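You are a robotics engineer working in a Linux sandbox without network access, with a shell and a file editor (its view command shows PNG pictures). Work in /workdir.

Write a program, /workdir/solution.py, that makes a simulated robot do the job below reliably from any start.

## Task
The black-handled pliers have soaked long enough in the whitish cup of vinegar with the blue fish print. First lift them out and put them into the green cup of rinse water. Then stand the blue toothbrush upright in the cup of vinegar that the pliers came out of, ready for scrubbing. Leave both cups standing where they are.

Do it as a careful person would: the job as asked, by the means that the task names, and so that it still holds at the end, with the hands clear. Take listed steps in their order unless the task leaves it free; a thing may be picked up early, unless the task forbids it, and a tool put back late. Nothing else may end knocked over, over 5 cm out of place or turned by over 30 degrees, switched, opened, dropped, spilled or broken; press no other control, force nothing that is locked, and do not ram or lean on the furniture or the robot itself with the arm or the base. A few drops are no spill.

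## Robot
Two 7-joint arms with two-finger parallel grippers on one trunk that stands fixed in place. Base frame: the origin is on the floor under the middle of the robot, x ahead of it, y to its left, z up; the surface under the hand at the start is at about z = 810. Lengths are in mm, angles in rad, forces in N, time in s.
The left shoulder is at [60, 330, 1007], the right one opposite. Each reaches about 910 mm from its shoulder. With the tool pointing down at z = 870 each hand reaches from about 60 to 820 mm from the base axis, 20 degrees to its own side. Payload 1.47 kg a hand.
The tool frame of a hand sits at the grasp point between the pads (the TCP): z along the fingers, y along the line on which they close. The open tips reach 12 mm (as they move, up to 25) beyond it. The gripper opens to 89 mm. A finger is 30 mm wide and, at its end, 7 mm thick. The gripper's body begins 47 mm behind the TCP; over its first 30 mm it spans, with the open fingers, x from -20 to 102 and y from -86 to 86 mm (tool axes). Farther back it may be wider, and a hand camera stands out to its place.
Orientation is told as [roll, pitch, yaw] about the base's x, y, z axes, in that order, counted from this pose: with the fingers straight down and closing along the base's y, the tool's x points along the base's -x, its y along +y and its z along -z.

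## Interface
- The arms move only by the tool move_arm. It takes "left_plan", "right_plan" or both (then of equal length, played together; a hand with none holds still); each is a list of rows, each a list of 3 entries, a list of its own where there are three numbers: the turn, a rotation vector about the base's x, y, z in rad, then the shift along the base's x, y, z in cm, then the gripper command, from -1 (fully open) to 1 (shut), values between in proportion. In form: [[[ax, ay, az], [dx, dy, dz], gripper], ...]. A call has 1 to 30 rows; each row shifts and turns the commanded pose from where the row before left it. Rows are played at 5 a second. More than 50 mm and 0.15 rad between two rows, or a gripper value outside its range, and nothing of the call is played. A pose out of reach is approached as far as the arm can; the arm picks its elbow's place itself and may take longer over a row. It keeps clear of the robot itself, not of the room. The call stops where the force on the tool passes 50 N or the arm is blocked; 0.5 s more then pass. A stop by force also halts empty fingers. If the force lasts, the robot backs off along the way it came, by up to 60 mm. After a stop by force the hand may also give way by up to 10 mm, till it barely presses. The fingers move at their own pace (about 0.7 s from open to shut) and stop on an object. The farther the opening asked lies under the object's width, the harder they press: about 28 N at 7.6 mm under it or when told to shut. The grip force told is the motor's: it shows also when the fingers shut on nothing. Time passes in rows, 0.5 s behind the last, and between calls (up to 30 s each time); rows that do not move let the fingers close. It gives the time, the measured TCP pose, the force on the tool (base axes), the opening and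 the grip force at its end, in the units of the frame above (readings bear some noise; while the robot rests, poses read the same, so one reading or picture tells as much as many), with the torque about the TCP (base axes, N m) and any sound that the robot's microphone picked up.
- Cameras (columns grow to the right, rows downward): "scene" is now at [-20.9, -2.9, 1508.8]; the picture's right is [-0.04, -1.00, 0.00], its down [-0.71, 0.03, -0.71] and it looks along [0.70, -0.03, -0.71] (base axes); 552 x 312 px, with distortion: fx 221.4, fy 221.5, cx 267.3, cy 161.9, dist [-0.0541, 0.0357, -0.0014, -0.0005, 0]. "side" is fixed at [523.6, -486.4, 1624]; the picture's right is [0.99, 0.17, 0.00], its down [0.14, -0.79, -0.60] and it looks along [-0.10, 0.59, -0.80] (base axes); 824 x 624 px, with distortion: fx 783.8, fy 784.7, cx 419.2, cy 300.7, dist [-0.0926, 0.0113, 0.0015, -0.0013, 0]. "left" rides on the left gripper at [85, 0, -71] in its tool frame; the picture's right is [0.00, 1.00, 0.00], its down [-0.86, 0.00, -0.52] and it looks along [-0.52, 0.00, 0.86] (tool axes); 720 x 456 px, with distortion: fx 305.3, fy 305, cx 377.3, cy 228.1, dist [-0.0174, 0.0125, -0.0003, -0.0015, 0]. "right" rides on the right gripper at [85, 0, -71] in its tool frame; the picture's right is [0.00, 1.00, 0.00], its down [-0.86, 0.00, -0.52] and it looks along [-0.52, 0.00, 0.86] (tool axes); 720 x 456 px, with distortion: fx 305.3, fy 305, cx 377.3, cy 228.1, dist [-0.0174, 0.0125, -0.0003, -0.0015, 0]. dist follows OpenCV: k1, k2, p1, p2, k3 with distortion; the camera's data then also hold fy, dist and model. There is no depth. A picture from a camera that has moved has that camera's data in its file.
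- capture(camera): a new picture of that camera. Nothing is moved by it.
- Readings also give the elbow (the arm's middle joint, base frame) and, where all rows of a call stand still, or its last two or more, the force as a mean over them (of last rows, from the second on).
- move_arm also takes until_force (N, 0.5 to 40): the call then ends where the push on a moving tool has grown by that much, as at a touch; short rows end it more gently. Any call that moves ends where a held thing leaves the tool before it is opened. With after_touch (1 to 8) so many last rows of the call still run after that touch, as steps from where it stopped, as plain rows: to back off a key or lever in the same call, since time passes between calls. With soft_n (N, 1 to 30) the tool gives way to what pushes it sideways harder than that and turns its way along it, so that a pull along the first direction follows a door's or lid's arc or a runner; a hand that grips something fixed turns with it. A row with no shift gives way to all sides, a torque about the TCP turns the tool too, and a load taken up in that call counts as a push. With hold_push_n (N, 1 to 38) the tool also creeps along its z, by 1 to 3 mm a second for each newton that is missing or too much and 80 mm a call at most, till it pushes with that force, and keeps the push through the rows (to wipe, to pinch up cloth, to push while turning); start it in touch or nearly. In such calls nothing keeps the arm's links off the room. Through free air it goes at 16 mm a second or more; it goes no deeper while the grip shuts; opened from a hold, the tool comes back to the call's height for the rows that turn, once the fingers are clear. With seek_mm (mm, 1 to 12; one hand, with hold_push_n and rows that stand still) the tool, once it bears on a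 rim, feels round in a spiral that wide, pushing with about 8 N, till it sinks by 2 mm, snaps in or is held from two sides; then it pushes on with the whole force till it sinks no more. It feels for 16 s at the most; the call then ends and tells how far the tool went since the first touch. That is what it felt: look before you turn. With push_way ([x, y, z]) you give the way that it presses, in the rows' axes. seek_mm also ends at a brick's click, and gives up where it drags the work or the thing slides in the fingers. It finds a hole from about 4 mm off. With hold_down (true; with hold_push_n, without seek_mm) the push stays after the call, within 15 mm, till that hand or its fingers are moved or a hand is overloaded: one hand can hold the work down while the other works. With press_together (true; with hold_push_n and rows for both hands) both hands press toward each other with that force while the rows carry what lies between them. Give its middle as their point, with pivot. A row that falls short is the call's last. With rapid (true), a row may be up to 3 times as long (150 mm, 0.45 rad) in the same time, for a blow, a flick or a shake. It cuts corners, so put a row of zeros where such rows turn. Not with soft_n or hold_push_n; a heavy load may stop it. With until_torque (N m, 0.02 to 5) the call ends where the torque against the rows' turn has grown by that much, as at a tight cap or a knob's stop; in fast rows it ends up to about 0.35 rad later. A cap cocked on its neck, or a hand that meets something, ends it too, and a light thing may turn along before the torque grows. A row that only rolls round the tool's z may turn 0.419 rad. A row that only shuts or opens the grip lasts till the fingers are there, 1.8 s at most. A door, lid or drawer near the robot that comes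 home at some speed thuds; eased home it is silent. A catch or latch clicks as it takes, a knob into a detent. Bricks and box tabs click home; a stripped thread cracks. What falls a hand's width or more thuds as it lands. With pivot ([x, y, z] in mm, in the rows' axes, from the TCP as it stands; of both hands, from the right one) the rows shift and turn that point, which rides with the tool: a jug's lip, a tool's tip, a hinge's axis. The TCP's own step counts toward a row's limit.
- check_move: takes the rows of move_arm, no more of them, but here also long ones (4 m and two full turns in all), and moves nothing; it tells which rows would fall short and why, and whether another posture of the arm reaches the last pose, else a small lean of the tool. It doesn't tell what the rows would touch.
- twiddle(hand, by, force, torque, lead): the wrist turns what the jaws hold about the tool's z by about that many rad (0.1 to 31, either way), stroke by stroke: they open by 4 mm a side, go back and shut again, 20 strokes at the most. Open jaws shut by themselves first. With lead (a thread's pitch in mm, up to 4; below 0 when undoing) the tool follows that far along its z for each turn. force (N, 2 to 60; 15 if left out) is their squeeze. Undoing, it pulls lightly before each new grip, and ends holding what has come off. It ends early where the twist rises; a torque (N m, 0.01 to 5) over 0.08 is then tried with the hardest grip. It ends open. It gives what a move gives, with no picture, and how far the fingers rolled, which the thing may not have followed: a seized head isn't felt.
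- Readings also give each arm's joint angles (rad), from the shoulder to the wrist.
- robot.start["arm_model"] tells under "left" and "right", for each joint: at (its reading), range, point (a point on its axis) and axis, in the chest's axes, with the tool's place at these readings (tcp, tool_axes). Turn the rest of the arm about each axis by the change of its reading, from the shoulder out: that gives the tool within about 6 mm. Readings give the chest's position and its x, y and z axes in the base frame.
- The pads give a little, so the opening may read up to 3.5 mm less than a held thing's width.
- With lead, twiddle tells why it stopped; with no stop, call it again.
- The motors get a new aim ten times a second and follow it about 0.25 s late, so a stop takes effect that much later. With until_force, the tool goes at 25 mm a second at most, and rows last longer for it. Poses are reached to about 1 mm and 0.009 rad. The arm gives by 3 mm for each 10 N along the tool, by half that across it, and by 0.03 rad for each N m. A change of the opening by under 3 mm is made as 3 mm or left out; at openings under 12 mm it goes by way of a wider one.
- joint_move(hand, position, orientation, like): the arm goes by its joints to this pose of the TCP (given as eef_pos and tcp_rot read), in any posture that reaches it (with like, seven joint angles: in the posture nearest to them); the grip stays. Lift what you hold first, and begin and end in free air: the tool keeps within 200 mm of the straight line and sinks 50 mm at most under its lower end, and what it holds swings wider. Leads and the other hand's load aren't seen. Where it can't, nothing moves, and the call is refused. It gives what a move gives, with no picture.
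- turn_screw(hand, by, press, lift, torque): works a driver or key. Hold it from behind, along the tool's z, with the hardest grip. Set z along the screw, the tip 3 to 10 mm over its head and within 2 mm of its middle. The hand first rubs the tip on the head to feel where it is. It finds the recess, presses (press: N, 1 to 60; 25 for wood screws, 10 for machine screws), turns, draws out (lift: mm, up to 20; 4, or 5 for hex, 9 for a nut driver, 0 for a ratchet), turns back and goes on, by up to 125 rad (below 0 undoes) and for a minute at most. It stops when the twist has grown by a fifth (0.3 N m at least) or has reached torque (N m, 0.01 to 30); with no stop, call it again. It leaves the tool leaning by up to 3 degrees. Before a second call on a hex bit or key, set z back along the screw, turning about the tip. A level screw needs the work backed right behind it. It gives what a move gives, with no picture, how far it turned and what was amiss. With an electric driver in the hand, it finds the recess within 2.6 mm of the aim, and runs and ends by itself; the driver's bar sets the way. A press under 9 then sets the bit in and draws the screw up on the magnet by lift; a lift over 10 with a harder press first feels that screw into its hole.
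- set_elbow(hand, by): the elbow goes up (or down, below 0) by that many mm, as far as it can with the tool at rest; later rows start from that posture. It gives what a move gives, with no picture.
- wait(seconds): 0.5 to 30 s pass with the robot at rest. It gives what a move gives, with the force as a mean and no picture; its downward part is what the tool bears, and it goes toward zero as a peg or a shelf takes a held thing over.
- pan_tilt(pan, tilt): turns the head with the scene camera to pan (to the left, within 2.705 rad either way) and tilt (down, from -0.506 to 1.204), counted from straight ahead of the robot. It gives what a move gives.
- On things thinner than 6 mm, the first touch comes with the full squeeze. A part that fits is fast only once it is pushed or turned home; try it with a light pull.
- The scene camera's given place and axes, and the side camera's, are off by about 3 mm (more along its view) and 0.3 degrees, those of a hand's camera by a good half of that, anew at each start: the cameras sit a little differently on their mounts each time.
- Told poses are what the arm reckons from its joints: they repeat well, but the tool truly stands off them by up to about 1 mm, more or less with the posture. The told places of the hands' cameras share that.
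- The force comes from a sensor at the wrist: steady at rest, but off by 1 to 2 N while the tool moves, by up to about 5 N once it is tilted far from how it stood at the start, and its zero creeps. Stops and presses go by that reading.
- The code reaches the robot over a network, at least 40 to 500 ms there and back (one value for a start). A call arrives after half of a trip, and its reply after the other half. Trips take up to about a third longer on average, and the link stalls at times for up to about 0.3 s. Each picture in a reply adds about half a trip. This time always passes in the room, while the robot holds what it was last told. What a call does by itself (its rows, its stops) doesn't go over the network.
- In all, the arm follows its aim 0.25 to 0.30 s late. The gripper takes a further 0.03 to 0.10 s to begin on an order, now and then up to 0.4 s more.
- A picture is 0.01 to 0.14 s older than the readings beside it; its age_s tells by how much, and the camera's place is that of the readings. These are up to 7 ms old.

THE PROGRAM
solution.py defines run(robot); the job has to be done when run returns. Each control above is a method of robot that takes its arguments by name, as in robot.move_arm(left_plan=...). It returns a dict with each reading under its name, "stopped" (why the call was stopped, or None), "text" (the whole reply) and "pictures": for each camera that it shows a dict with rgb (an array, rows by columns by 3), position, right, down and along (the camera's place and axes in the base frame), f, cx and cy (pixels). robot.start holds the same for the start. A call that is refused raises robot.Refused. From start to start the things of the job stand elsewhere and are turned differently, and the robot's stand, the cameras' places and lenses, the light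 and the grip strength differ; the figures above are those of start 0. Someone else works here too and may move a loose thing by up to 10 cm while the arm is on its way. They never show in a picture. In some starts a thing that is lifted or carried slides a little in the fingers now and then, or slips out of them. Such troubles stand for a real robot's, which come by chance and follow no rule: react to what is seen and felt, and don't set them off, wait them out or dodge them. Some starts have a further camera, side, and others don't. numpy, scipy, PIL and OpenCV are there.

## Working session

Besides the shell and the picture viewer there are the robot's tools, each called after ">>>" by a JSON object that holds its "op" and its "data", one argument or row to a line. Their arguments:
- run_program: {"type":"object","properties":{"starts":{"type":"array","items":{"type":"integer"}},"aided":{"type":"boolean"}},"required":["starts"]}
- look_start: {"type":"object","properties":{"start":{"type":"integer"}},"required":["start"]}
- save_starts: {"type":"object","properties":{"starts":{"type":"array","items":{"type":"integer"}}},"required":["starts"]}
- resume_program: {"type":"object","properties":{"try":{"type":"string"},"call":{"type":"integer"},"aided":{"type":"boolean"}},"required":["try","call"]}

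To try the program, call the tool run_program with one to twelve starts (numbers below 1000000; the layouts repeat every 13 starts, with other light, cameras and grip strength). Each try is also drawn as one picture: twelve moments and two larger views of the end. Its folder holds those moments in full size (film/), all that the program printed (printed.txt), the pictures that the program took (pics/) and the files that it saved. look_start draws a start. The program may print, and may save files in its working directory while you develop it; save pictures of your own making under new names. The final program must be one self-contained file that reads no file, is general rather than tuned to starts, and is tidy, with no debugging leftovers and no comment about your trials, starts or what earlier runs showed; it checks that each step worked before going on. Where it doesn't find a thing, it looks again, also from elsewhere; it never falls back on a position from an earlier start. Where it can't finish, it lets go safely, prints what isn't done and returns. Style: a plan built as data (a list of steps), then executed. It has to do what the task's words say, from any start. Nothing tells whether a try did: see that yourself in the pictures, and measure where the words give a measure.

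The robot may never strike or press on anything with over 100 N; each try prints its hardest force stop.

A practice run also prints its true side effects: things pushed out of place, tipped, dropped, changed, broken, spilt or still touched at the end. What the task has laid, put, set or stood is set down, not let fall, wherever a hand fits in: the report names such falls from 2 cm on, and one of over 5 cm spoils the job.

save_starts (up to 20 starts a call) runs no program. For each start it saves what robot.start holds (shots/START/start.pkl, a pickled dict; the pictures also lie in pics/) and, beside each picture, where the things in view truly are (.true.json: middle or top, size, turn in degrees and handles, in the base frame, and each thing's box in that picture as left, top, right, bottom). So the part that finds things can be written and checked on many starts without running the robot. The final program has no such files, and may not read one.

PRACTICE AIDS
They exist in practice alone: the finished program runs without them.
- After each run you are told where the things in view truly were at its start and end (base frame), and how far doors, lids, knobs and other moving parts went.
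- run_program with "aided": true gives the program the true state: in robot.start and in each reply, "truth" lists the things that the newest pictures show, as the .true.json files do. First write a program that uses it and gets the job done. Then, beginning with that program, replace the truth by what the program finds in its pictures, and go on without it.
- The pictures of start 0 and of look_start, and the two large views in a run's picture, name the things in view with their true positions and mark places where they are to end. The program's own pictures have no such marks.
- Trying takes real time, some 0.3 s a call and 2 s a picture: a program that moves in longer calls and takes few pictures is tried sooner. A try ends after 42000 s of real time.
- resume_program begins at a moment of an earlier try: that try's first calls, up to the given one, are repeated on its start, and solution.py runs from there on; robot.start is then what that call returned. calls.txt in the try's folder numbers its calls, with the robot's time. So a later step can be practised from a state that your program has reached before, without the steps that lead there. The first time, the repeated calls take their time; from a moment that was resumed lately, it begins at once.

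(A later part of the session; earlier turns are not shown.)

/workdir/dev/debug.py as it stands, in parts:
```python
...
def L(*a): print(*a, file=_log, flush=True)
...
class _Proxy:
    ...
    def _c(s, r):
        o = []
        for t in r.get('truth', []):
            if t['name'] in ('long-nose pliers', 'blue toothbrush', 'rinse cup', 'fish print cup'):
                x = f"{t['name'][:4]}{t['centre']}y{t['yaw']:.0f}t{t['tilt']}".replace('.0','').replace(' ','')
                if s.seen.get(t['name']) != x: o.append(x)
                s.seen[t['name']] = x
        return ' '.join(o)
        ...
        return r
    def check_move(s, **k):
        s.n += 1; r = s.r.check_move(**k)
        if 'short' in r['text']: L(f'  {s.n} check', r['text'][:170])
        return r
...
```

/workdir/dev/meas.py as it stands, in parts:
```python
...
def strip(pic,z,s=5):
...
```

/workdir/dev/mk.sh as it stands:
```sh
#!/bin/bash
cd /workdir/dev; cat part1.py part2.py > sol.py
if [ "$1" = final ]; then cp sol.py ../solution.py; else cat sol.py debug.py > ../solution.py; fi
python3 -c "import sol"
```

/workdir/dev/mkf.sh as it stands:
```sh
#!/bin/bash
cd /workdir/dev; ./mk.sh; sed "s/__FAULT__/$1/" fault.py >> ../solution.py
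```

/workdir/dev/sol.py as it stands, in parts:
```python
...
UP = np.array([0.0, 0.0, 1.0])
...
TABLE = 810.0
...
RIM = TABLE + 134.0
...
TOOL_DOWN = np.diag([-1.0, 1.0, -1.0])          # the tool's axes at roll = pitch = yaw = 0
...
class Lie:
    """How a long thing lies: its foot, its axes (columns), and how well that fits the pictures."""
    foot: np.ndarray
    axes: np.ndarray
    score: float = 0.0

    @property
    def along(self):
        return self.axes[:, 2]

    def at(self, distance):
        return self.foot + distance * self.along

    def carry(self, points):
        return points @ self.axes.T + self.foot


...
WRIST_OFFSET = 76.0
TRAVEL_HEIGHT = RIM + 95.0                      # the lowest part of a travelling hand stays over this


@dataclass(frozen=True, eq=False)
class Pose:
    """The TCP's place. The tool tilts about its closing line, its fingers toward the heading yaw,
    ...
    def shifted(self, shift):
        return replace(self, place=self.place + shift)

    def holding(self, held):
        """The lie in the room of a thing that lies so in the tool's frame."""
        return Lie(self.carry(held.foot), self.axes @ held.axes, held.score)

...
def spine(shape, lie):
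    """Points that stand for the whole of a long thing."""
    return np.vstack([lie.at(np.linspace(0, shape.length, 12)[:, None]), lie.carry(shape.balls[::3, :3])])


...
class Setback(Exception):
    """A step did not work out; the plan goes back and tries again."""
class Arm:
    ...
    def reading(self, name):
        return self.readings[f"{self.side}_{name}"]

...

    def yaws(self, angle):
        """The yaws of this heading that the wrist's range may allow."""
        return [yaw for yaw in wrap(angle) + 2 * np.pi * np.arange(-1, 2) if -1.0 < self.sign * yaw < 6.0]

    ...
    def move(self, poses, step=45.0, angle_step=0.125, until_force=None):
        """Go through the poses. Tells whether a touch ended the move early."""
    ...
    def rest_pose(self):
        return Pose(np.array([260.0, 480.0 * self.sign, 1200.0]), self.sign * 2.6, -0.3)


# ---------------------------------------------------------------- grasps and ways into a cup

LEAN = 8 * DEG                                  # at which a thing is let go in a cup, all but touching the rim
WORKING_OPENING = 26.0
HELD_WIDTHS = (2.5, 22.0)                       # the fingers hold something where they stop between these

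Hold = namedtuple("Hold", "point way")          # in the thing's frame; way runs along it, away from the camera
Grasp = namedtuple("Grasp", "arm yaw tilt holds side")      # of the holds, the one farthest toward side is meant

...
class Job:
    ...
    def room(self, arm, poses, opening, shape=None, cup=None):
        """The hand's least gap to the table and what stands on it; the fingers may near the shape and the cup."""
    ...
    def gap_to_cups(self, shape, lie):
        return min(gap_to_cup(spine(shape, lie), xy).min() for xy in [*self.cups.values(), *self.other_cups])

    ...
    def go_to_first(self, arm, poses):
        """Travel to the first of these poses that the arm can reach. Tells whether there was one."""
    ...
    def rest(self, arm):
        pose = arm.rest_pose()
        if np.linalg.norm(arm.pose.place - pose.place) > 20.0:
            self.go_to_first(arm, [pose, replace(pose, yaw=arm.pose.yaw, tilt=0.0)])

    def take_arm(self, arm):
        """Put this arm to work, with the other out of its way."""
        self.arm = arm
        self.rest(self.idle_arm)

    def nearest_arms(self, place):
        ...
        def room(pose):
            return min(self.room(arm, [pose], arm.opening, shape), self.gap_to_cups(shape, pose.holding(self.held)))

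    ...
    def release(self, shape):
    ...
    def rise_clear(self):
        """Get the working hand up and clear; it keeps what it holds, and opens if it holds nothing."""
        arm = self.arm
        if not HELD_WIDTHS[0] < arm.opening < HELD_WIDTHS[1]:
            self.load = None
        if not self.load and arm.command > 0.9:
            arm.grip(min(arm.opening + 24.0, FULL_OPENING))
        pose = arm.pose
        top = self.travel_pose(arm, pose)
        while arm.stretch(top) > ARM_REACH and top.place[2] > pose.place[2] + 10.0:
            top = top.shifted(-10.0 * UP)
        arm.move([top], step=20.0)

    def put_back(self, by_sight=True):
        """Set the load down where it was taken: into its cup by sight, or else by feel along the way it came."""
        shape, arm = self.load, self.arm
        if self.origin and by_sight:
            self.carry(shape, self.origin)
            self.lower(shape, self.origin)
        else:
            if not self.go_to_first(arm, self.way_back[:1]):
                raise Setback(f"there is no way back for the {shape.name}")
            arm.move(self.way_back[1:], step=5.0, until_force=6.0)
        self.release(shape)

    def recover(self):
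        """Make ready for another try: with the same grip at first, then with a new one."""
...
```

```bash
cd /workdir/dev; python3 - <<'E'
import re
for s in (311,313,320):
    print(s)
    for l in open(f'../runs/045_start{s}/log.txt'):
        if l.startswith('=='): print(l.strip()[3:22],end=' | ')
        m=re.match(r'\s+(\d+) t\S+ (\w) rows (\d+) (\[.*?\]).*R(\[.*?\]) J(\[.*?\])',l)
        if m and int(m[3])>=12 and s==311: print('\n   ',m[1],m[2],m[4],m[5],m[6],end='  ')
        elif m and int(m[3])>=12:
            J=eval(m[6])
            if abs(J[4])>1.2 or J[5]<0.5: print('\n   ',m[1],m[2],m[4],m[5],m[6],end='  ')
    print()
E
```

```text
311
survey | find pliers | 
    2 r [259.0, -481.0, 1199.7] [0.003, 0.3, -2.601] [0.1, -0.9, -0.5, 2.0, -0.2, 1.8, -0.8]  
    4 l [628.3, 136.8, 1054.8] [-0.004, 0.761, 2.812] [0.4, -0.0, -0.1, 2.2, -0.0, 0.2, 0.0]  approach pliers rin | take pliers | lift pliers | recover | find pliers | 
    27 l [260.0, 480.0, 1199.9] [-0.002, 0.3, 2.604] [1.0, -1.3, -0.4, 1.9, -0.6, 2.1, -0.1]  
    29 r [576.3, -193.9, 1054.0] [-0.003, 0.759, -2.888] [0.2, -0.2, 0.1, 2.4, 0.1, 0.2, -0.0]  approach pliers rin | 
    47 r [402.5, 198.5, 899.9] [0.0, 0.382, 2.616] [-1.3, -0.9, 2.1, 1.4, 0.4, 1.2, 1.3]  take pliers | lift pliers | draw_in pliers | 
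    60 r [569.6, 46.6, 999.2] [-0.002, 0.394, 2.635] [-1.6, -0.7, 2.0, 1.4, 0.3, 1.2, 1.0]  carry pliers rinse | 
    62 r [594.0, -55.9, 1101.0] [0.003, -0.005, -1.26] [-2.3, -0.6, 2.5, 0.9, 0.3, 1.7, -1.6]  
    63 r [633.9, -151.3, 1118.1] [0.391, -0.96, -0.335] [-2.4, 0.1, 2.6, 2.1, -1.0, 0.2, -1.8]  lower pliers rinse | watch rinse | 
    67 l [495.3, 135.9, 1174.4] [0.007, 1.333, 2.068] [1.8, -1.6, -1.1, 2.4, -1.2, 0.6, 0.0]  
    72 r [637.3, -153.1, 1070.8] [0.303, -0.78, -0.227] [-2.2, 0.0, 2.4, 2.2, -0.4, 0.2, -2.4]  
    74 r [638.2, -152.6, 1005.7] [0.318, -0.78, -0.235] [-2.1, -0.1, 2.4, 2.3, -0.4, 0.0, -2.4]  release pliers | check_stands pliers | 
    81 l [259.6, 479.5, 1199.2] [0.005, 0.302, 2.602] [1.0, -1.3, -0.4, 1.9, -0.6, 2.1, -0.1]  
    84 r [579.5, -193.6, 1059.9] [0.012, 0.71, -2.786] [-2.4, 0.3, 2.7, 2.3, -0.2, 0.3, -0.0]  find toothbrush | approach toothbrush | 
    92 r [422.0, -54.0, 898.0] [0.002, 0.265, 1.789] [-1.8, -0.2, 2.6, 2.1, -0.2, 1.1, 2.2]  take toothbrush | lift toothbrush | draw_in toothbrush | 
    107 r [578.2, -26.5, 1099.6] [0.0, 0.004, -2.982] [-2.3, -0.6, 2.6, 0.9, 0.3, 1.7, 0.2]  
    108 r [577.7, -27.8, 1101.0] [0.005, -0.003, -0.742] [-2.3, -0.6, 2.6, 1.0, 0.3, 1.7, -2.0]  recover | find toothbrush | 
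    115 r [579.6, -195.9, 1054.2] [-0.002, 0.766, -2.889] [-2.5, 0.3, 2.7, 2.4, -0.3, 0.2, 0.2]  approach toothbrush | recover | find toothbrush | make_room toothbrus | 
    134 r [592.4, -130.8, 1190.8] [0.004, 0.538, -1.774] [-2.2, -0.3, 2.2, 1.3, 0.7, 1.6, -1.3]  
    138 r [583.8, -31.6, 897.6] [0.0, 0.175, -0.74] [-2.2, -0.7, 2.4, 1.4, 0.6, 1.3, -2.3]  take toothbrush | release toothbrush | 
    151 r [540.4, -7.2, 1065.6] [-0.003, 0.171, -0.309] [-2.2, -0.6, 2.4, 1.0, 0.5, 1.8, -2.5]  approach toothbrush | take toothbrush | lift toothbrush | draw_in toothbrush | carry toothbrush vi | 
    166 r [711.6, 107.6, 1124.8] [0.009, -1.217, 0.054] [-1.7, -0.9, 2.0, 1.4, -0.1, 0.2, -2.2]  lower toothbrush vi | watch vinegar | 
    170 l [547.4, 418.0, 1175.1] [-0.014, 1.333, 2.051] [1.5, -1.8, -1.0, 1.9, -0.7, 1.1, -0.7]  
    172 r [713.9, 107.8, 1068.1] [0.042, -1.209, 0.032] [-1.7, -0.9, 2.0, 1.5, -0.1, 0.1, -2.2]  
    175 r [727.4, 109.1, 1002.2] [0.037, -1.189, 0.026] [-1.8, -1.1, 2.0, 1.5, -0.0, 0.1, -2.1]  
    177 r [727.9, 108.9, 967.8] [0.016, -1.187, 0.054] [-1.8, -1.1, 2.0, 1.5, -0.0, 0.0, -2.1]  release toothbrush | check_stands toothb | 
    182 l [260.8, 479.8, 1199.4] [0.0, 0.302, 2.601] [0.9, -1.3, -0.5, 2.0, -0.5, 2.0, -0.2]  
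    185 r [416.4, -89.1, 1100.0] [-0.005, 0.0, -1.927] [-1.6, 0.2, 2.3, 1.8, -0.2, 1.5, -0.5]  
    186 r [646.9, 63.1, 1053.1] [0.007, 0.761, -2.548] [-1.9, -0.4, 2.5, 1.7, 0.6, 0.4, -0.4]  check_stands pliers | clear_hands | 
    192 r [259.9, -479.8, 1200.1] [-0.003, 0.299, -2.6] [-2.4, 1.2, 2.6, 2.0, -0.5, 2.0, -0.3]  
313
survey | find pliers | 
    4 l [664.1, 84.5, 1052.6] [-0.003, 0.761, 2.75] [0.8, 0.2, -0.4, 2.0, 0.2, 0.3, -0.1]  approach pliers rin | take pliers | lift pliers | recover | find pliers | approach pliers rin | take pliers | lift pliers | draw_in pliers | carry pliers rinse | lower pliers rinse | watch rinse | 
    63 l [326.1, 8.2, 1174.3] [-0.008, 1.332, 2.05] [1.3, -0.9, -0.4, 2.8, -0.1, -0.2, -0.2]  
    68 r [474.3, -272.7, 1063.2] [0.45, -1.001, -0.586] [-0.2, -0.8, 0.3, 2.9, -0.6, -0.1, -2.1]  
    70 r [475.0, -274.0, 999.5] [0.448, -1.002, -0.578] [-0.6, -0.7, 0.6, 3.0, -0.5, -0.4, -2.1]  release pliers | check_stands pliers | 
    80 r [409.9, -305.0, 1057.3] [0.014, 0.705, -2.965] [-1.5, -0.9, 0.7, 2.5, -1.9, -1.3, 1.8]  find toothbrush | 
    86 l [556.9, 242.5, 985.3] [-0.001, 0.761, 2.969] [0.7, -0.2, -0.6, 2.5, -0.8, 0.1, 0.6]  approach toothbrush | take toothbrush | lift toothbrush | draw_in toothbrush | recover | find toothbrush | 
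    111 l [650.1, 104.6, 1053.6] [0.006, 0.761, 2.784] [0.3, 0.1, 0.1, 2.1, -0.0, 0.3, 0.0]  
    124 l [554.7, 195.6, 986.2] [0.007, 0.761, 2.883] [0.2, -0.2, 0.1, 2.6, 0.1, 0.0, -0.1]  approach toothbrush | take toothbrush | lift toothbrush | draw_in toothbrush | carry toothbrush vi | 
    141 l [724.8, 79.6, 1124.2] [-0.035, -1.215, -0.07] [0.9, 0.3, -0.7, 1.7, -1.5, 0.0, -1.4]  lower toothbrush vi | watch vinegar | 
    145 r [561.9, -234.3, 1174.1] [-0.005, 1.332, -2.063] [0.3, 0.3, -0.7, 1.7, -1.6, -1.5, 1.2]  
    147 l [727.6, 77.3, 1070.3] [-0.031, -1.201, -0.075] [0.9, 0.4, -0.7, 1.7, -1.9, 0.0, -1.0]  
    150 l [739.7, 75.8, 1003.9] [-0.042, -1.218, -0.057] [0.7, 0.5, -0.5, 1.6, -2.3, 0.2, -0.6]  
    152 l [741.1, 76.5, 967.2] [-0.04, -1.218, -0.068] [0.7, 0.5, -0.4, 1.6, -2.4, 0.2, -0.4]  release toothbrush | check_stands toothb | 
    157 r [259.9, -480.3, 1199.1] [0.005, 0.305, -2.599] [0.0, -0.3, -0.6, 1.6, -3.1, -1.7, 2.0]  
    161 l [651.5, 105.8, 1053.9] [0.0, 0.764, 2.779] [0.6, 0.1, -0.2, 2.0, 0.1, 0.2, -0.0]  check_stands pliers | clear_hands | 
320
survey | find pliers | 
    4 l [646.0, 74.3, 1053.4] [0.004, 0.763, 2.732] [0.8, 0.1, -0.4, 2.0, 0.1, 0.3, -0.1]  approach pliers rin | take pliers | lift pliers | recover | find pliers | approach pliers rin | take pliers | lift pliers | draw_in pliers | carry pliers rinse | 
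    56 l [436.1, 10.4, 1117.4] [0.353, -0.972, -0.494] [2.2, -0.7, -0.9, 2.3, -1.6, 1.4, -1.7]  lower pliers rinse | watch rinse | 
    71 l [439.5, 7.2, 1066.8] [0.346, -0.848, -0.457] [2.2, -0.7, -1.0, 2.3, -1.5, 1.4, -1.7]  
    73 l [441.7, 6.4, 1002.4] [0.351, -0.843, -0.463] [2.3, -0.6, -1.2, 2.4, -1.6, 1.3, -1.6]  release pliers | check_stands pliers | find toothbrush | approach toothbrush | take toothbrush | lift toothbrush | draw_in toothbrush | recover | find toothbrush | approach toothbrush | recover | find toothbrush | make_room toothbrus | take toothbrush | release toothbrush | approach toothbrush | take toothbrush | lift toothbrush | draw_in toothbrush | carry toothbrush vi | 
    164 l [724.0, 62.0, 1124.8] [-0.011, -1.201, 0.15] [1.5, 0.7, -1.3, 1.8, -0.4, 0.1, -2.0]  lower toothbrush vi | watch vinegar | 
    170 l [723.9, 58.3, 1067.3] [0.01, -1.203, 0.131] [1.5, 0.8, -1.3, 1.8, -0.3, 0.0, -2.0]  
    173 l [738.2, 59.9, 1003.2] [-0.004, -1.183, 0.143] [1.4, 0.9, -1.2, 1.8, -0.3, -0.0, -1.9]  
    175 l [738.3, 60.2, 965.8] [-0.004, -1.183, 0.143] [1.4, 1.0, -1.2, 1.8, -0.3, -0.1, -1.8]  release toothbrush | check_stands toothb | check_stands pliers | clear_hands | 
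```

```bash
cd /workdir/dev; ./mk.sh final; cat >> ../solution.py <<'E'

def run(robot):
    np.set_printoptions(precision=2, suppress=True)
    s = robot.start
    print(s['right_eef_pos'], s['right_tcp_rot'], s['right_joint angles'])
    for pos, rot in (([260., -480., 1200.], [0, 0.3, -2.6]), ([300., -480., 1250.], [0, 0.9, -2.6]), ([400., -500., 1300.], [0, 1.3, -2.9])):
        try:
            r = robot.joint_move(hand='right', position=pos, orientation=rot, like=[0.5, -1.0, -0.4, 2.0, -0.4, 1.9, -0.4])
            print(r['text']); break
        except robot.Refused as e:
            print('refused', e)
E
```

```text
(no output)
```

>>> {"op": "resume_program", "data": {
  "try": "044_start311",
  "call": 90,
  "aided": true
}}

```text
start 311: the program ran to its end; ended at 142 s after 1 calls; force stops 0; side effects: none; picture: runs/046_start311/film.png
truly, at the start (base frame, mm): long-nose pliers middle [726.0, 104.0, 889.0], turned -155.0 degrees; rinse cup middle [660.0, -174.0, 877.0], turned -153.0 degrees; blue toothbrush middle [434.0, -113.0, 818.0], turned 102.0 degrees; soak cup top [715.0, 110.0, 814.0], turned -90.0 degrees
truly, at the end (base frame, mm): long-nose pliers middle [675.0, -157.0, 894.0], turned 164.0 degrees; rinse cup middle [660.0, -174.0, 877.0], turned -153.0 degrees; blue toothbrush middle [434.0, -113.0, 818.0], turned 102.0 degrees; soak cup top [715.0, 110.0, 814.0], turned -90.0 degrees
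truly, parts that move: pliers handle turns from 0 (shut) to 42 (open) degrees: -0 at the start, -0 to 0.4 on the way, 0.4 at the end
[322.8, -425.6, 1179.1] [0.038, 0.11, -2.162] [-0.264, -0.138, -0.143, 1.567, -3.061, -1.651, 1.766]
clock: 141.9
left_eef_pos: [259.9, 480.5, 1199.8]
left_tcp_rot: [-0.005, 0.303, 2.593]
left_force: [-0.3, 0.7, -0.8]
left_moment: [-0.12, -0.08, -0.01]
left_width: 88.8
left_gripper_force: 0.1
left_joint angles: [1.037, -1.342, -0.443, 1.944, -0.621, 2.096, -0.113]
left_elbow: [-60.1, 578.0, 1120.1]
right_eef_pos: [260.0, -480.2, 1199.9]
right_tcp_rot: [0.0, 0.302, -2.599]
right_force: [0.1, -0.1, -0.2]
right_moment: [0.03, 0.0, 0.01]
right_width: 88.8
right_gripper_force: 0.0
right_joint angles: [0.141, -0.922, -0.463, 2.014, -0.164, 1.761, -0.787]
right_elbow: [-139.9, -382.0, 1221.1]
chest position: [-0.0, 0.1, 1007.0]
chest axes: [[1.0, -0.0001, -0.0001], [0.0001, 1.0, 0.0], [0.0001, 0.0, 1.0]]
head pan, tilt: [-0.368, 0.934]
```

>>> {"op": "resume_program", "data": {
  "try": "045_start313",
  "call": 157,
  "aided": true
}}

```text
start 313: the program ran to its end; ended at 259 s after 1 calls; force stops 0; side effects: none; picture: runs/047_start313/film.png
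truly, at the start (base frame, mm): long-nose pliers middle [741.0, 72.0, 889.0], turned -155.0 degrees; rinse cup middle [492.0, -301.0, 877.0], turned 39.0 degrees; blue toothbrush middle [634.0, 214.0, 818.0], turned -105.0 degrees; soak cup top [730.0, 78.0, 814.0], turned -90.0 degrees
truly, at the end (base frame, mm): long-nose pliers middle [509.0, -287.0, 894.0], turned 152.0 degrees; rinse cup middle [492.0, -301.0, 877.0], turned 39.0 degrees; blue toothbrush middle [760.0, 75.0, 908.0], turned 7.0 degrees; soak cup top [730.0, 78.0, 814.0], turned -90.0 degrees; fish print cup middle [730.0, 78.0, 877.0], turned -90.0 degrees; pliers handle middle [509.0, -314.0, 896.0], turned to 0.3 degrees (shut 0.0, open 42.0)
truly, parts that move: pliers handle turns from 0 (shut) to 42 (open) degrees: -0 at the start, -0 to 0.3 on the way, 0.3 at the end
[259.9, -480.3, 1199.1] [0.005, 0.306, -2.599] [0.026, -0.325, -0.632, 1.621, -3.056, -1.651, 2.019]
clock: 258.7
left_eef_pos: [711.5, 79.8, 1119.3]
left_tcp_rot: [-0.042, -1.227, -0.057]
left_force: [0.1, 0.4, 0.2]
left_moment: [-0.01, 0.03, -0.03]
left_width: 25.8
left_gripper_force: 0.0
left_joint angles: [0.84, 0.258, -0.578, 1.733, -1.688, 0.113, -1.246]
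left_elbow: [159.9, 261.8, 1279.1]
right_eef_pos: [260.1, -480.1, 1200.2]
right_tcp_rot: [-0.002, 0.298, -2.597]
right_force: [0.6, -0.1, -0.3]
right_moment: [0.03, 0.09, 0.01]
right_width: 88.9
right_gripper_force: 0.0
right_joint angles: [0.129, -0.915, -0.459, 2.011, -0.159, 1.763, -0.796]
right_elbow: [-138.9, -378.9, 1222.9]
chest position: [-0.0, 0.1, 1007.0]
chest axes: [[1.0, 0.0, 0.0], [0.0, 1.0, -0.0001], [0.0, 0.0001, 1.0]]
head pan, tilt: [-0.183, 0.723]
```

```bash
cd /workdir/dev; cp part2.py part2_v9.py; python3 - <<'E'
s=open('part2.py').read()
def rep(a,b):
    global s
    assert s.count(a)==1,(a,s.count(a))
    s=s.replace(a,b)
rep("""TRAVEL_HEIGHT = RIM + 95.0                      # the lowest part of a travelling hand stays over this
""","""TRAVEL_HEIGHT = RIM + 95.0                      # the lowest part of a travelling hand stays over this
FREE_HEIGHT = RIM + 200.0                       # over this, a hand may swing as its joints take it
REST_POSTURE = [0.5, -1.0, -0.4, 2.0, -0.4, 1.9, -0.4]
""")
rep("""    def yaws(self, angle):
""","""    @property
    def flipped(self):
        \"\"\"Whether the wrist has gone through its straight position and is bent the other way.\"\"\"
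        return self.reading("joint angles")[5] < -0.5

    def yaws(self, angle):
""")
rep("""        return Pose(np.array([260.0, 480.0 * self.sign, 1200.0]), self.sign * 2.6, -0.3)
""","""        return Pose(np.array([260.0, 480.0 * self.sign, 1200.0]), self.sign * 2.6, -0.3)

    def unflip(self):
        \"\"\"Go by the joints to the resting pose, with the wrist bent the usual way.\"\"\"
        pose = self.rest_pose()
        orientation = Rotation.from_matrix(pose.axes @ TOOL_DOWN).as_euler("xyz")
        with suppress(self.robot.Refused):
            self.readings.update(self.robot.joint_move(hand=self.side, position=pose.place.tolist(),
                                                       orientation=orientation.tolist(), like=REST_POSTURE))
            self.yaw = pose.yaw
""")
rep("""        pose = arm.rest_pose()
        if np.linalg.norm(arm.pose.place - pose.place) > 20.0:
            self.go_to_first(arm, [pose, replace(pose, yaw=arm.pose.yaw, tilt=0.0)])

    def take_arm(self, arm):
        \"\"\"Put this arm to work, with the other out of its way.\"\"\"
        self.arm = arm
        self.rest(self.idle_arm)
""","""        now, pose = arm.pose, arm.rest_pose()
        if np.linalg.norm(now.place - pose.place) > 20.0:
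            unturned = [replace(now, place=now.place + share * (pose.place - now.place)) for share in (1.0, 0.7)]
            self.go_to_first(arm, unturned if arm.flipped else [pose, replace(pose, yaw=now.yaw, tilt=0.0)])
        if arm.flipped and arm.pose.place[2] > FREE_HEIGHT:
            arm.unflip()

    def take_arm(self, arm):
        \"\"\"Put this arm to work, with its wrist bent the usual way and the other arm out of its way.\"\"\"
        self.arm = arm
        self.rest(self.idle_arm)
        if arm.flipped:
            self.rest(arm)
""")
rep("""            top = top.shifted(-10.0 * UP)
        arm.move([top], step=20.0)
""","""            top = top.shifted(-10.0 * UP)
        with suppress(Setback):
            arm.move([top], step=20.0)
""")
rep("""        else:
            if not self.go_to_first(arm, self.way_back[:1]):
                raise Setback(f"there is no way back for the {shape.name}")
            arm.move(self.way_back[1:], step=5.0, until_force=6.0)
        self.release(shape)
""","""        elif self.go_to_first(arm, self.way_back[:1]):
            arm.move(self.way_back[1:], step=5.0, until_force=6.0)
        else:
            self.lower_onto_table(shape)
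        self.release(shape)

    def lower_onto_table(self, shape):
        \"\"\"Bring the load straight down, if it hangs clear of the cups, till it touches.\"\"\"
        arm, pose = self.arm, self.arm.pose
        down = pose.shifted((TABLE - spine(shape, pose.holding(self.held))[:, 2].min()) * UP)
        if min(self.gap_to_cups(shape, down.holding(self.held)), self.room(arm, [down], arm.opening, shape)) < 3.0:
            raise Setback(f"there is no place to set the {shape.name} down")
        arm.move([down], step=5.0, until_force=4.0)
""")
open('part2.py','w').write(s)
d=open('debug.py').read()
if 'def joint_move' not in d:
    d=d.replace("    def check_move(s, **k):","""    def joint_move(s, **k):
        s.n += 1; h = k['hand']; L('   UNFLIP from', s.last[h+'_eef_pos'], s.last[h+'_joint angles'])
        try: r = s.r.joint_move(**k)
        except s.Refused as e: L('   REFUSED', e); raise
        s.last = r; L(f"  {s.n} t{r['clock']} joint_move {h}", r[h+'_eef_pos'], r[h+'_joint angles'], r['stopped'], s._c(r)); return r
    def check_move(s, **k):""")
    open('debug.py','w').write(d)
E
./mkf.sh "{'pliers':100.0,'toothbrush':0}"; awk 'length>120' sol.py
```

```text
(no output)
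```

>>> {"op": "run_program", "data": {
  "starts": [311,313,324,326,327,328,329,330,331,332,334,337],
  "aided": true
}}

```text
start 311: the program ran to its end; ended at 371 s after 240 calls; force stops 0; side effects: none; picture: runs/048_start311/film.png
truly, at the start (base frame, mm): long-nose pliers middle [726.0, 104.0, 889.0], turned -155.0 degrees; rinse cup middle [660.0, -174.0, 877.0], turned -153.0 degrees; blue toothbrush middle [434.0, -113.0, 818.0], turned 102.0 degrees; soak cup top [715.0, 110.0, 814.0], turned -90.0 degrees
truly, at the end (base frame, mm): long-nose pliers middle [672.0, -156.0, 894.0], turned 162.0 degrees; rinse cup middle [660.0, -174.0, 877.0], turned -153.0 degrees; blue toothbrush middle [742.0, 108.0, 907.0], turned -6.0 degrees; soak cup top [715.0, 111.0, 814.0], turned -90.0 degrees
truly, parts that move: pliers handle turns from 0 (shut) to 42 (open) degrees: -0 at the start, -0 to 0.4 on the way, 0.4 at the end
carry the pliers over the rinse cup: forced drop
grasp the toothbrush: the toothbrush did not show under the hand
lift the toothbrush: the right arm was stopped: stopped in row 3 (right hand): the held thing left the tool; the commanded pose is now the measured one
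carry the toothbrush over the vinegar cup: forced drop
reach over the toothbrush: no grasp of the toothbrush is in reach
The pliers are in the rinse cup and the toothbrush stands in the vinegar cup.

start 313: the program ran to its end; ended at 327 s after 206 calls; force stops 0; side effects: none; picture: runs/048_start313/film.png
truly, at the start (base frame, mm): long-nose pliers middle [741.0, 72.0, 889.0], turned -155.0 degrees; rinse cup middle [492.0, -301.0, 877.0], turned 39.0 degrees; blue toothbrush middle [634.0, 214.0, 818.0], turned -105.0 degrees; soak cup top [730.0, 78.0, 814.0], turned -90.0 degrees
truly, at the end (base frame, mm): long-nose pliers middle [512.0, -288.0, 894.0], turned 137.0 degrees; rinse cup middle [492.0, -301.0, 877.0], turned 39.0 degrees; blue toothbrush middle [758.0, 83.0, 907.0], turned 22.0 degrees; soak cup top [730.0, 78.0, 814.0], turned -90.0 degrees; pliers handle middle [511.0, -315.0, 897.0], turned to 0.4 degrees (shut 0.0, open 42.0)
truly, parts that move: pliers handle turns from 0 (shut) to 42 (open) degrees: -0 at the start, -0 to 0.4 on the way, 0.4 at the end
carry the pliers over the rinse cup: forced drop
carry the toothbrush over the vinegar cup: forced drop
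lift the toothbrush: the left arm was stopped: stopped in row 3 (left hand): the held thing left the tool; the commanded pose is now the measured one
The pliers are in the rinse cup and the toothbrush stands in the vinegar cup.

start 324: the program ran to its end; ended at 578 s after 293 calls; force stops 0; side effects: none; picture: runs/048_start324/film.png
truly, at the start (base frame, mm): long-nose pliers middle [726.0, 104.0, 889.0], turned -155.0 degrees; rinse cup middle [660.0, -174.0, 877.0], turned -153.0 degrees; blue toothbrush middle [434.0, -113.0, 818.0], turned 102.0 degrees
truly, at the end (base frame, mm): long-nose pliers middle [680.0, -176.0, 893.0], turned 137.0 degrees; rinse cup middle [660.0, -174.0, 877.0], turned -153.0 degrees; blue toothbrush middle [744.0, 113.0, 907.0], turned 6.0 degrees
truly, parts that move: pliers handle turns from 0 (shut) to 42 (open) degrees: -0 at the start, -0 to 0.4 on the way, 0.4 at the end
carry the pliers over the rinse cup: forced drop
lift the toothbrush: the right arm was stopped: stopped in row 3 (right hand): the held thing left the tool; the commanded pose is now the measured one
carry the toothbrush over the vinegar cup: forced drop
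reach over the toothbrush: no grasp of the toothbrush is in reach
reach over the toothbrush: no grasp of the toothbrush is in reach
lift the toothbrush: the right arm was stopped: stopped in row 3 (right hand): the held thing left the tool; the commanded pose is now the measured one
The pliers are in the rinse cup and the toothbrush stands in the vinegar cup.

start 326: the program ran to its end; ended at 341 s after 158 calls; force stops 0; side effects: none; picture: runs/048_start326/film.png
truly, at the start (base frame, mm): long-nose pliers middle [741.0, 72.0, 889.0], turned -155.0 degrees; rinse cup middle [492.0, -301.0, 877.0], turned 39.0 degrees; blue toothbrush middle [634.0, 214.0, 818.0], turned -105.0 degrees; soak cup top [730.0, 78.0, 814.0], turned -90.0 degrees
truly, at the end (base frame, mm): long-nose pliers middle [507.0, -287.0, 894.0], turned 159.0 degrees; rinse cup middle [492.0, -301.0, 877.0], turned 40.0 degrees; blue toothbrush middle [704.0, 240.0, 818.0], turned -92.0 degrees; soak cup top [730.0, 78.0, 814.0], turned -90.0 degrees; pliers handle middle [510.0, -313.0, 896.0], turned to 0.5 degrees (shut 0.0, open 42.0)
truly, parts that move: pliers handle turns from 0 (shut) to 42 (open) degrees: -0 at the start, -0 to 0.5 on the way, 0.5 at the end
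carry the pliers over the rinse cup: forced drop
grasp the toothbrush: the toothbrush did not show under the hand
reach over the toothbrush: no grasp of the toothbrush is in reach
make room round the toothbrush: there is no way to shift the toothbrush
make room round the toothbrush: there is no way to shift the toothbrush
make room round the toothbrush: there is no way to shift the toothbrush
make room round the toothbrush: there is no way to shift the toothbrush
make room round the toothbrush: there is no way to shift the toothbrush
Not done: make room round the toothbrush; reach over the toothbrush; grasp the toothbrush; lift the toothbrush; bring the toothbrush in from the table's edge; carry the toothbrush over the vinegar cup; lower the toothbrush into the vinegar cup; let go of the toothbrush; check the toothbrush in the vinegar cup; check the pliers once more; take the hands clear

start 327: the program ran to its end; ended at 319 s after 187 calls; force stops 0; side effects: none; picture: runs/048_start327/film.png
truly, at the start (base frame, mm): long-nose pliers middle [641.0, 191.0, 889.0], turned -155.0 degrees; rinse cup middle [464.0, 18.0, 877.0], turned 54.0 degrees; blue toothbrush middle [389.0, 166.0, 818.0], turned -143.0 degrees; soak cup top [630.0, 197.0, 814.0], turned -90.0 degrees; pliers handle middle [632.0, 215.0, 893.0], turned to -0.0 degrees (shut 0.0, open 42.0); fish print cup middle [630.0, 197.0, 877.0], turned -90.0 degrees
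truly, at the end (base frame, mm): long-nose pliers middle [468.0, -1.0, 893.0], turned 153.0 degrees; rinse cup middle [464.0, 18.0, 877.0], turned 55.0 degrees; blue toothbrush middle [661.0, 197.0, 908.0], turned -1.0 degrees; soak cup top [631.0, 197.0, 814.0], turned -90.0 degrees
truly, parts that move: pliers handle turns from 0 (shut) to 42 (open) degrees: -0 at the start, -0 to 0.3 on the way, 0.3 at the end
carry the pliers over the rinse cup: forced drop
reach over the pliers: no grasp of the pliers is in reach
carry the toothbrush over the vinegar cup: forced drop
The pliers are in the rinse cup and the toothbrush stands in the vinegar cup.

start 328: the program ran to its end; ended at 471 s after 280 calls; force stops 0; side effects: none; picture: runs/048_start328/film.png
truly, at the start (base frame, mm): long-nose pliers middle [691.0, 158.0, 889.0], turned -155.0 degrees; rinse cup middle [636.0, -36.0, 877.0], turned 148.0 degrees; blue toothbrush middle [513.0, 250.0, 818.0], turned 7.0 degrees; soak cup top [680.0, 164.0, 814.0], turned -90.0 degrees; pliers handle middle [682.0, 182.0, 893.0], turned to -0.0 degrees (shut 0.0, open 42.0); fish print cup middle [680.0, 164.0, 877.0], turned -90.0 degrees
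truly, at the end (base frame, mm): long-nose pliers middle [653.0, -43.0, 892.0], turned -176.0 degrees; rinse cup middle [636.0, -36.0, 877.0], turned 148.0 degrees; blue toothbrush middle [708.0, 165.0, 907.0], turned 2.0 degrees; soak cup top [680.0, 164.0, 814.0], turned -90.0 degrees
truly, parts that move: pliers handle turns from 0 (shut) to 42 (open) degrees: -0 at the start, -0 to 0.5 on the way, 0.5 at the end; dial turns from 0 (shut) to 355 (open) degrees: 0 at the start, 0 to 0 on the way, 0 at the end
carry the pliers over the rinse cup: forced drop
grasp the toothbrush: the place of the toothbrush has changed
carry the toothbrush over the vinegar cup: forced drop
reach over the toothbrush: no grasp of the toothbrush is in reach
carry the toothbrush over the vinegar cup: the left arm was stopped: stopped in row 8 (left hand): the held thing left the tool; the commanded pose is now the measured one
reach over the toothbrush: no grasp of the toothbrush is in reach
make room round the toothbrush: the fingers met something beside the toothbrush
The pliers are in the rinse cup and the toothbrush stands in the vinegar cup.

start 329: the program crashed; ended at 411 s after 216 calls; force stops 0; side effects: toothbrush is still touched; picture: runs/048_start329/film.png
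truly, at the start (base frame, mm): long-nose pliers middle [691.0, 110.0, 889.0], turned -155.0 degrees; rinse cup middle [504.0, 102.0, 877.0], turned -46.0 degrees; blue toothbrush middle [432.0, -109.0, 818.0], turned 110.0 degrees; soak cup top [680.0, 116.0, 814.0], turned -90.0 degrees
truly, at the end (base frame, mm): long-nose pliers middle [524.0, 104.0, 893.0], turned -118.0 degrees; rinse cup middle [504.0, 102.0, 877.0], turned -46.0 degrees; blue toothbrush middle [590.0, -196.0, 877.0], turned 111.0 degrees; coach bolt middle [685.0, -300.0, 822.0], turned -96.0 degrees; fish print cup middle [680.0, 116.0, 877.0], turned -90.0 degrees; pliers handle middle [506.0, 124.0, 896.0], turned to 0.5 degrees (shut 0.0, open 42.0); old wrench middle [765.0, -300.0, 814.0], turned -86.0 degrees; green toothbrush middle [690.0, -500.0, 818.0], turned -70.0 degrees; dry leaf scrap middle [828.0, 274.0, 811.0], turned -90.0 degrees; steel scourer middle [820.0, -500.0, 827.0], turned -90.0 degrees
truly, parts that move: pliers handle turns from 0 (shut) to 42 (open) degrees: -0 at the start, -0 to 0.5 on the way, 0.5 at the end
carry the pliers over the rinse cup: forced drop
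reach over the pliers: no grasp of the pliers is in reach
make room round the pliers: the place of the pliers has changed
make room round the pliers: the place of the pliers has changed
make room round the pliers: the fingers met something beside the pliers
make room round the pliers: the left arm fell short of its pose
Traceback (most recent call last):
  File "solution.py", line 1571, in run
    def run(robot): _run(_Proxy(robot))
                    ~~~~^^^^^^^^^^^^^^^
  File "solution.py", line 1501, in run
    undone = execute(build_plan(), job)
  File "solution.py", line 1486, in execute
    step.action(job, *step.arguments)
    ~~~~~~~~~~~^^^^^^^^^^^^^^^^^^^^^^
  File "solution.py", line 1582, in _faulty
    path = subdivide([arm.pose] + route, 20.0, 0.1)
                     ~~~~~~~~~~~^~~~~~~
TypeError: can only concatenate list (not "NoneType") to list

start 330: the program ran to its end; ended at 290 s after 176 calls; force stops 0; side effects: toothbrush was dropped, not set down; picture: runs/048_start330/film.png
truly, at the start (base frame, mm): long-nose pliers middle [715.0, 154.0, 889.0], turned -155.0 degrees; rinse cup middle [782.0, 27.0, 877.0], turned -136.0 degrees; blue toothbrush middle [536.0, 261.0, 818.0], turned -10.0 degrees; soak cup top [704.0, 160.0, 814.0], turned -90.0 degrees
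truly, at the end (base frame, mm): long-nose pliers middle [800.0, 31.0, 892.0], turned 168.0 degrees; rinse cup middle [782.0, 27.0, 877.0], turned -136.0 degrees; blue toothbrush middle [790.0, 252.0, 818.0], turned 6.0 degrees
truly, parts that move: pliers handle turns from 0 (shut) to 42 (open) degrees: -0 at the start, -0 to 0.4 on the way, 0.4 at the end; dial turns from 0 (shut) to 355 (open) degrees: 0 at the start, 0 to 0 on the way, 0 at the end
carry the pliers over the rinse cup: forced drop
carry the toothbrush over the vinegar cup: forced drop
reach over the toothbrush: no grasp of the toothbrush is in reach
make room round the toothbrush: there is no way to shift the toothbrush
make room round the toothbrush: there is no way to shift the toothbrush
make room round the toothbrush: there is no way to shift the toothbrush
make room round the toothbrush: there is no way to shift the toothbrush
make room round the toothbrush: there is no way to shift the toothbrush
Not done: make room round the toothbrush; reach over the toothbrush; grasp the toothbrush; lift the toothbrush; bring the toothbrush in from the table's edge; carry the toothbrush over the vinegar cup; lower the toothbrush into the vinegar cup; let go of the toothbrush; check the toothbrush in the vinegar cup; check the pliers once more; take the hands clear

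start 331: the program ran to its end; ended at 396 s after 223 calls; force stops 0; side effects: none; picture: runs/048_start331/film.png
truly, at the start (base frame, mm): long-nose pliers middle [691.0, 73.0, 889.0], turned -155.0 degrees; rinse cup middle [619.0, -99.0, 877.0], turned -88.0 degrees; blue toothbrush middle [598.0, 238.0, 818.0], turned -107.0 degrees; soak cup top [680.0, 79.0, 814.0], turned -90.0 degrees
truly, at the end (base frame, mm): long-nose pliers middle [634.0, -95.0, 891.0], turned 166.0 degrees; rinse cup middle [619.0, -99.0, 877.0], turned -88.0 degrees; blue toothbrush middle [707.0, 84.0, 907.0], turned 11.0 degrees
truly, parts that move: pliers handle turns from 0 (shut) to 42 (open) degrees: -0 at the start, -0 to 0.5 on the way, 0.4 at the end; dial turns from 0 (shut) to 355 (open) degrees: 0 at the start, 0 to 0 on the way, 0 at the end
carry the pliers over the rinse cup: forced drop
grasp the toothbrush: the place of the toothbrush has changed
reach over the toothbrush: no grasp of the toothbrush is in reach
carry the toothbrush over the vinegar cup: forced drop
reach over the toothbrush: no grasp of the toothbrush is in reach
The pliers are in the rinse cup and the toothbrush stands in the vinegar cup.

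start 332: the program ran to its end; ended at 170 s after 179 calls; force stops 0; side effects: soak cup tipped; spilled 329 ml or g; soak cup was pushed out of place; pliers was dropped, not set down; something was spilt; picture: runs/048_start332/film.png
truly, at the start (base frame, mm): long-nose pliers middle [612.0, 54.0, 889.0], turned -155.0 degrees; rinse cup middle [446.0, -38.0, 877.0], turned 35.0 degrees; blue toothbrush middle [473.0, 270.0, 818.0], turned 34.0 degrees; pliers handle middle [603.0, 78.0, 893.0], turned to -0.0 degrees (shut 0.0, open 42.0); fish print cup middle [601.0, 60.0, 877.0], turned -90.0 degrees
truly, at the end (base frame, mm): long-nose pliers middle [653.0, -165.0, 815.0], turned 127.0 degrees; rinse cup middle [446.0, -38.0, 877.0], turned 35.0 degrees; blue toothbrush middle [473.0, 270.0, 818.0], turned 34.0 degrees; soak cup top [600.0, 62.0, 846.0], turned -143.0 degrees; fish print cup middle [608.0, 0.0, 851.0], turned -143.0 degrees; pliers handle middle [677.0, -154.0, 815.0], turned to 0.0 degrees (shut 0.0, open 42.0); coach bolt middle [685.0, -400.0, 822.0], turned -96.0 degrees; old wrench middle [765.0, -400.0, 814.0], turned -86.0 degrees; dry leaf scrap middle [828.0, 174.0, 811.0], turned -90.0 degrees
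truly, parts that move: pliers handle turns from 0 (shut) to 42 (open) degrees: -0 at the start, -0 to 0.1 on the way, 0 at the end
carry the pliers over the rinse cup: forced drop
reach over the pliers: no grasp of the pliers is in reach
make room round the pliers: there is no way to shift the pliers
make room round the pliers: there is no way to shift the pliers
make room round the pliers: there is no way to shift the pliers
make room round the pliers: there is no way to shift the pliers
make room round the pliers: there is no way to shift the pliers
Not done: make room round the pliers; reach over the pliers; grasp the pliers; lift the pliers; bring the pliers in from the table's edge; carry the pliers over the rinse cup; lower the pliers into the rinse cup; let go of the pliers; check the pliers in the rinse cup; find the toothbrush; make room round the toothbrush; reach over the toothbrush; grasp the toothbrush; lift the toothbrush; bring the toothbrush in from the table's edge; carry the toothbrush over the vinegar cup; lower the toothbrush into the vinegar cup; let go of the toothbrush; check the toothbrush in the vinegar cup; check the pliers once more; take the hands clear

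start 334: the program ran to its end; ended at 312 s after 190 calls; force stops 0; side effects: none; picture: runs/048_start334/film.png
truly, at the start (base frame, mm): long-nose pliers middle [759.0, 104.0, 889.0], turned -155.0 degrees; rinse cup middle [674.0, -112.0, 877.0], turned -38.0 degrees; blue toothbrush middle [599.0, 236.0, 818.0], turned 20.0 degrees; soak cup top [748.0, 110.0, 814.0], turned -90.0 degrees
truly, at the end (base frame, mm): long-nose pliers middle [686.0, -96.0, 893.0], turned 161.0 degrees; rinse cup middle [674.0, -112.0, 877.0], turned -38.0 degrees; blue toothbrush middle [779.0, 112.0, 908.0], turned -5.0 degrees; soak cup top [748.0, 110.0, 814.0], turned -90.0 degrees
truly, parts that move: pliers handle turns from 0 (shut) to 42 (open) degrees: -0 at the start, -0 to 0.4 on the way, 0.4 at the end; dial turns from 0 (shut) to 355 (open) degrees: 0 at the start, 0 to 0 on the way, 0 at the end
carry the pliers over the rinse cup: forced drop
carry the toothbrush over the vinegar cup: forced drop
reach over the toothbrush: no grasp of the toothbrush is in reach
The pliers are in the rinse cup and the toothbrush stands in the vinegar cup.

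start 337: the program ran to its end; ended at 370 s after 235 calls; force stops 0; side effects: none; picture: runs/048_start337/film.png
truly, at the start (base frame, mm): long-nose pliers middle [726.0, 104.0, 889.0], turned -155.0 degrees; rinse cup middle [660.0, -174.0, 877.0], turned -153.0 degrees; blue toothbrush middle [434.0, -113.0, 818.0], turned 102.0 degrees; soak cup top [715.0, 110.0, 814.0], turned -90.0 degrees
truly, at the end (base frame, mm): long-nose pliers middle [672.0, -159.0, 893.0], turned 162.0 degrees; rinse cup middle [660.0, -174.0, 877.0], turned -153.0 degrees; blue toothbrush middle [743.0, 109.0, 907.0], turned 8.0 degrees; soak cup top [715.0, 110.0, 814.0], turned -90.0 degrees
truly, parts that move: pliers handle turns from 0 (shut) to 42 (open) degrees: -0 at the start, -0 to 0.4 on the way, 0.4 at the end
carry the pliers over the rinse cup: forced drop
carry the toothbrush over the vinegar cup: forced drop
reach over the toothbrush: no grasp of the toothbrush is in reach
make room round the toothbrush: the right arm was stopped: stopped in row 1 (right hand): the held thing left the tool; the commanded pose is now the measured one
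reach over the toothbrush: no grasp of the toothbrush is in reach
The pliers are in the rinse cup and the toothbrush stands in the vinegar cup.
```

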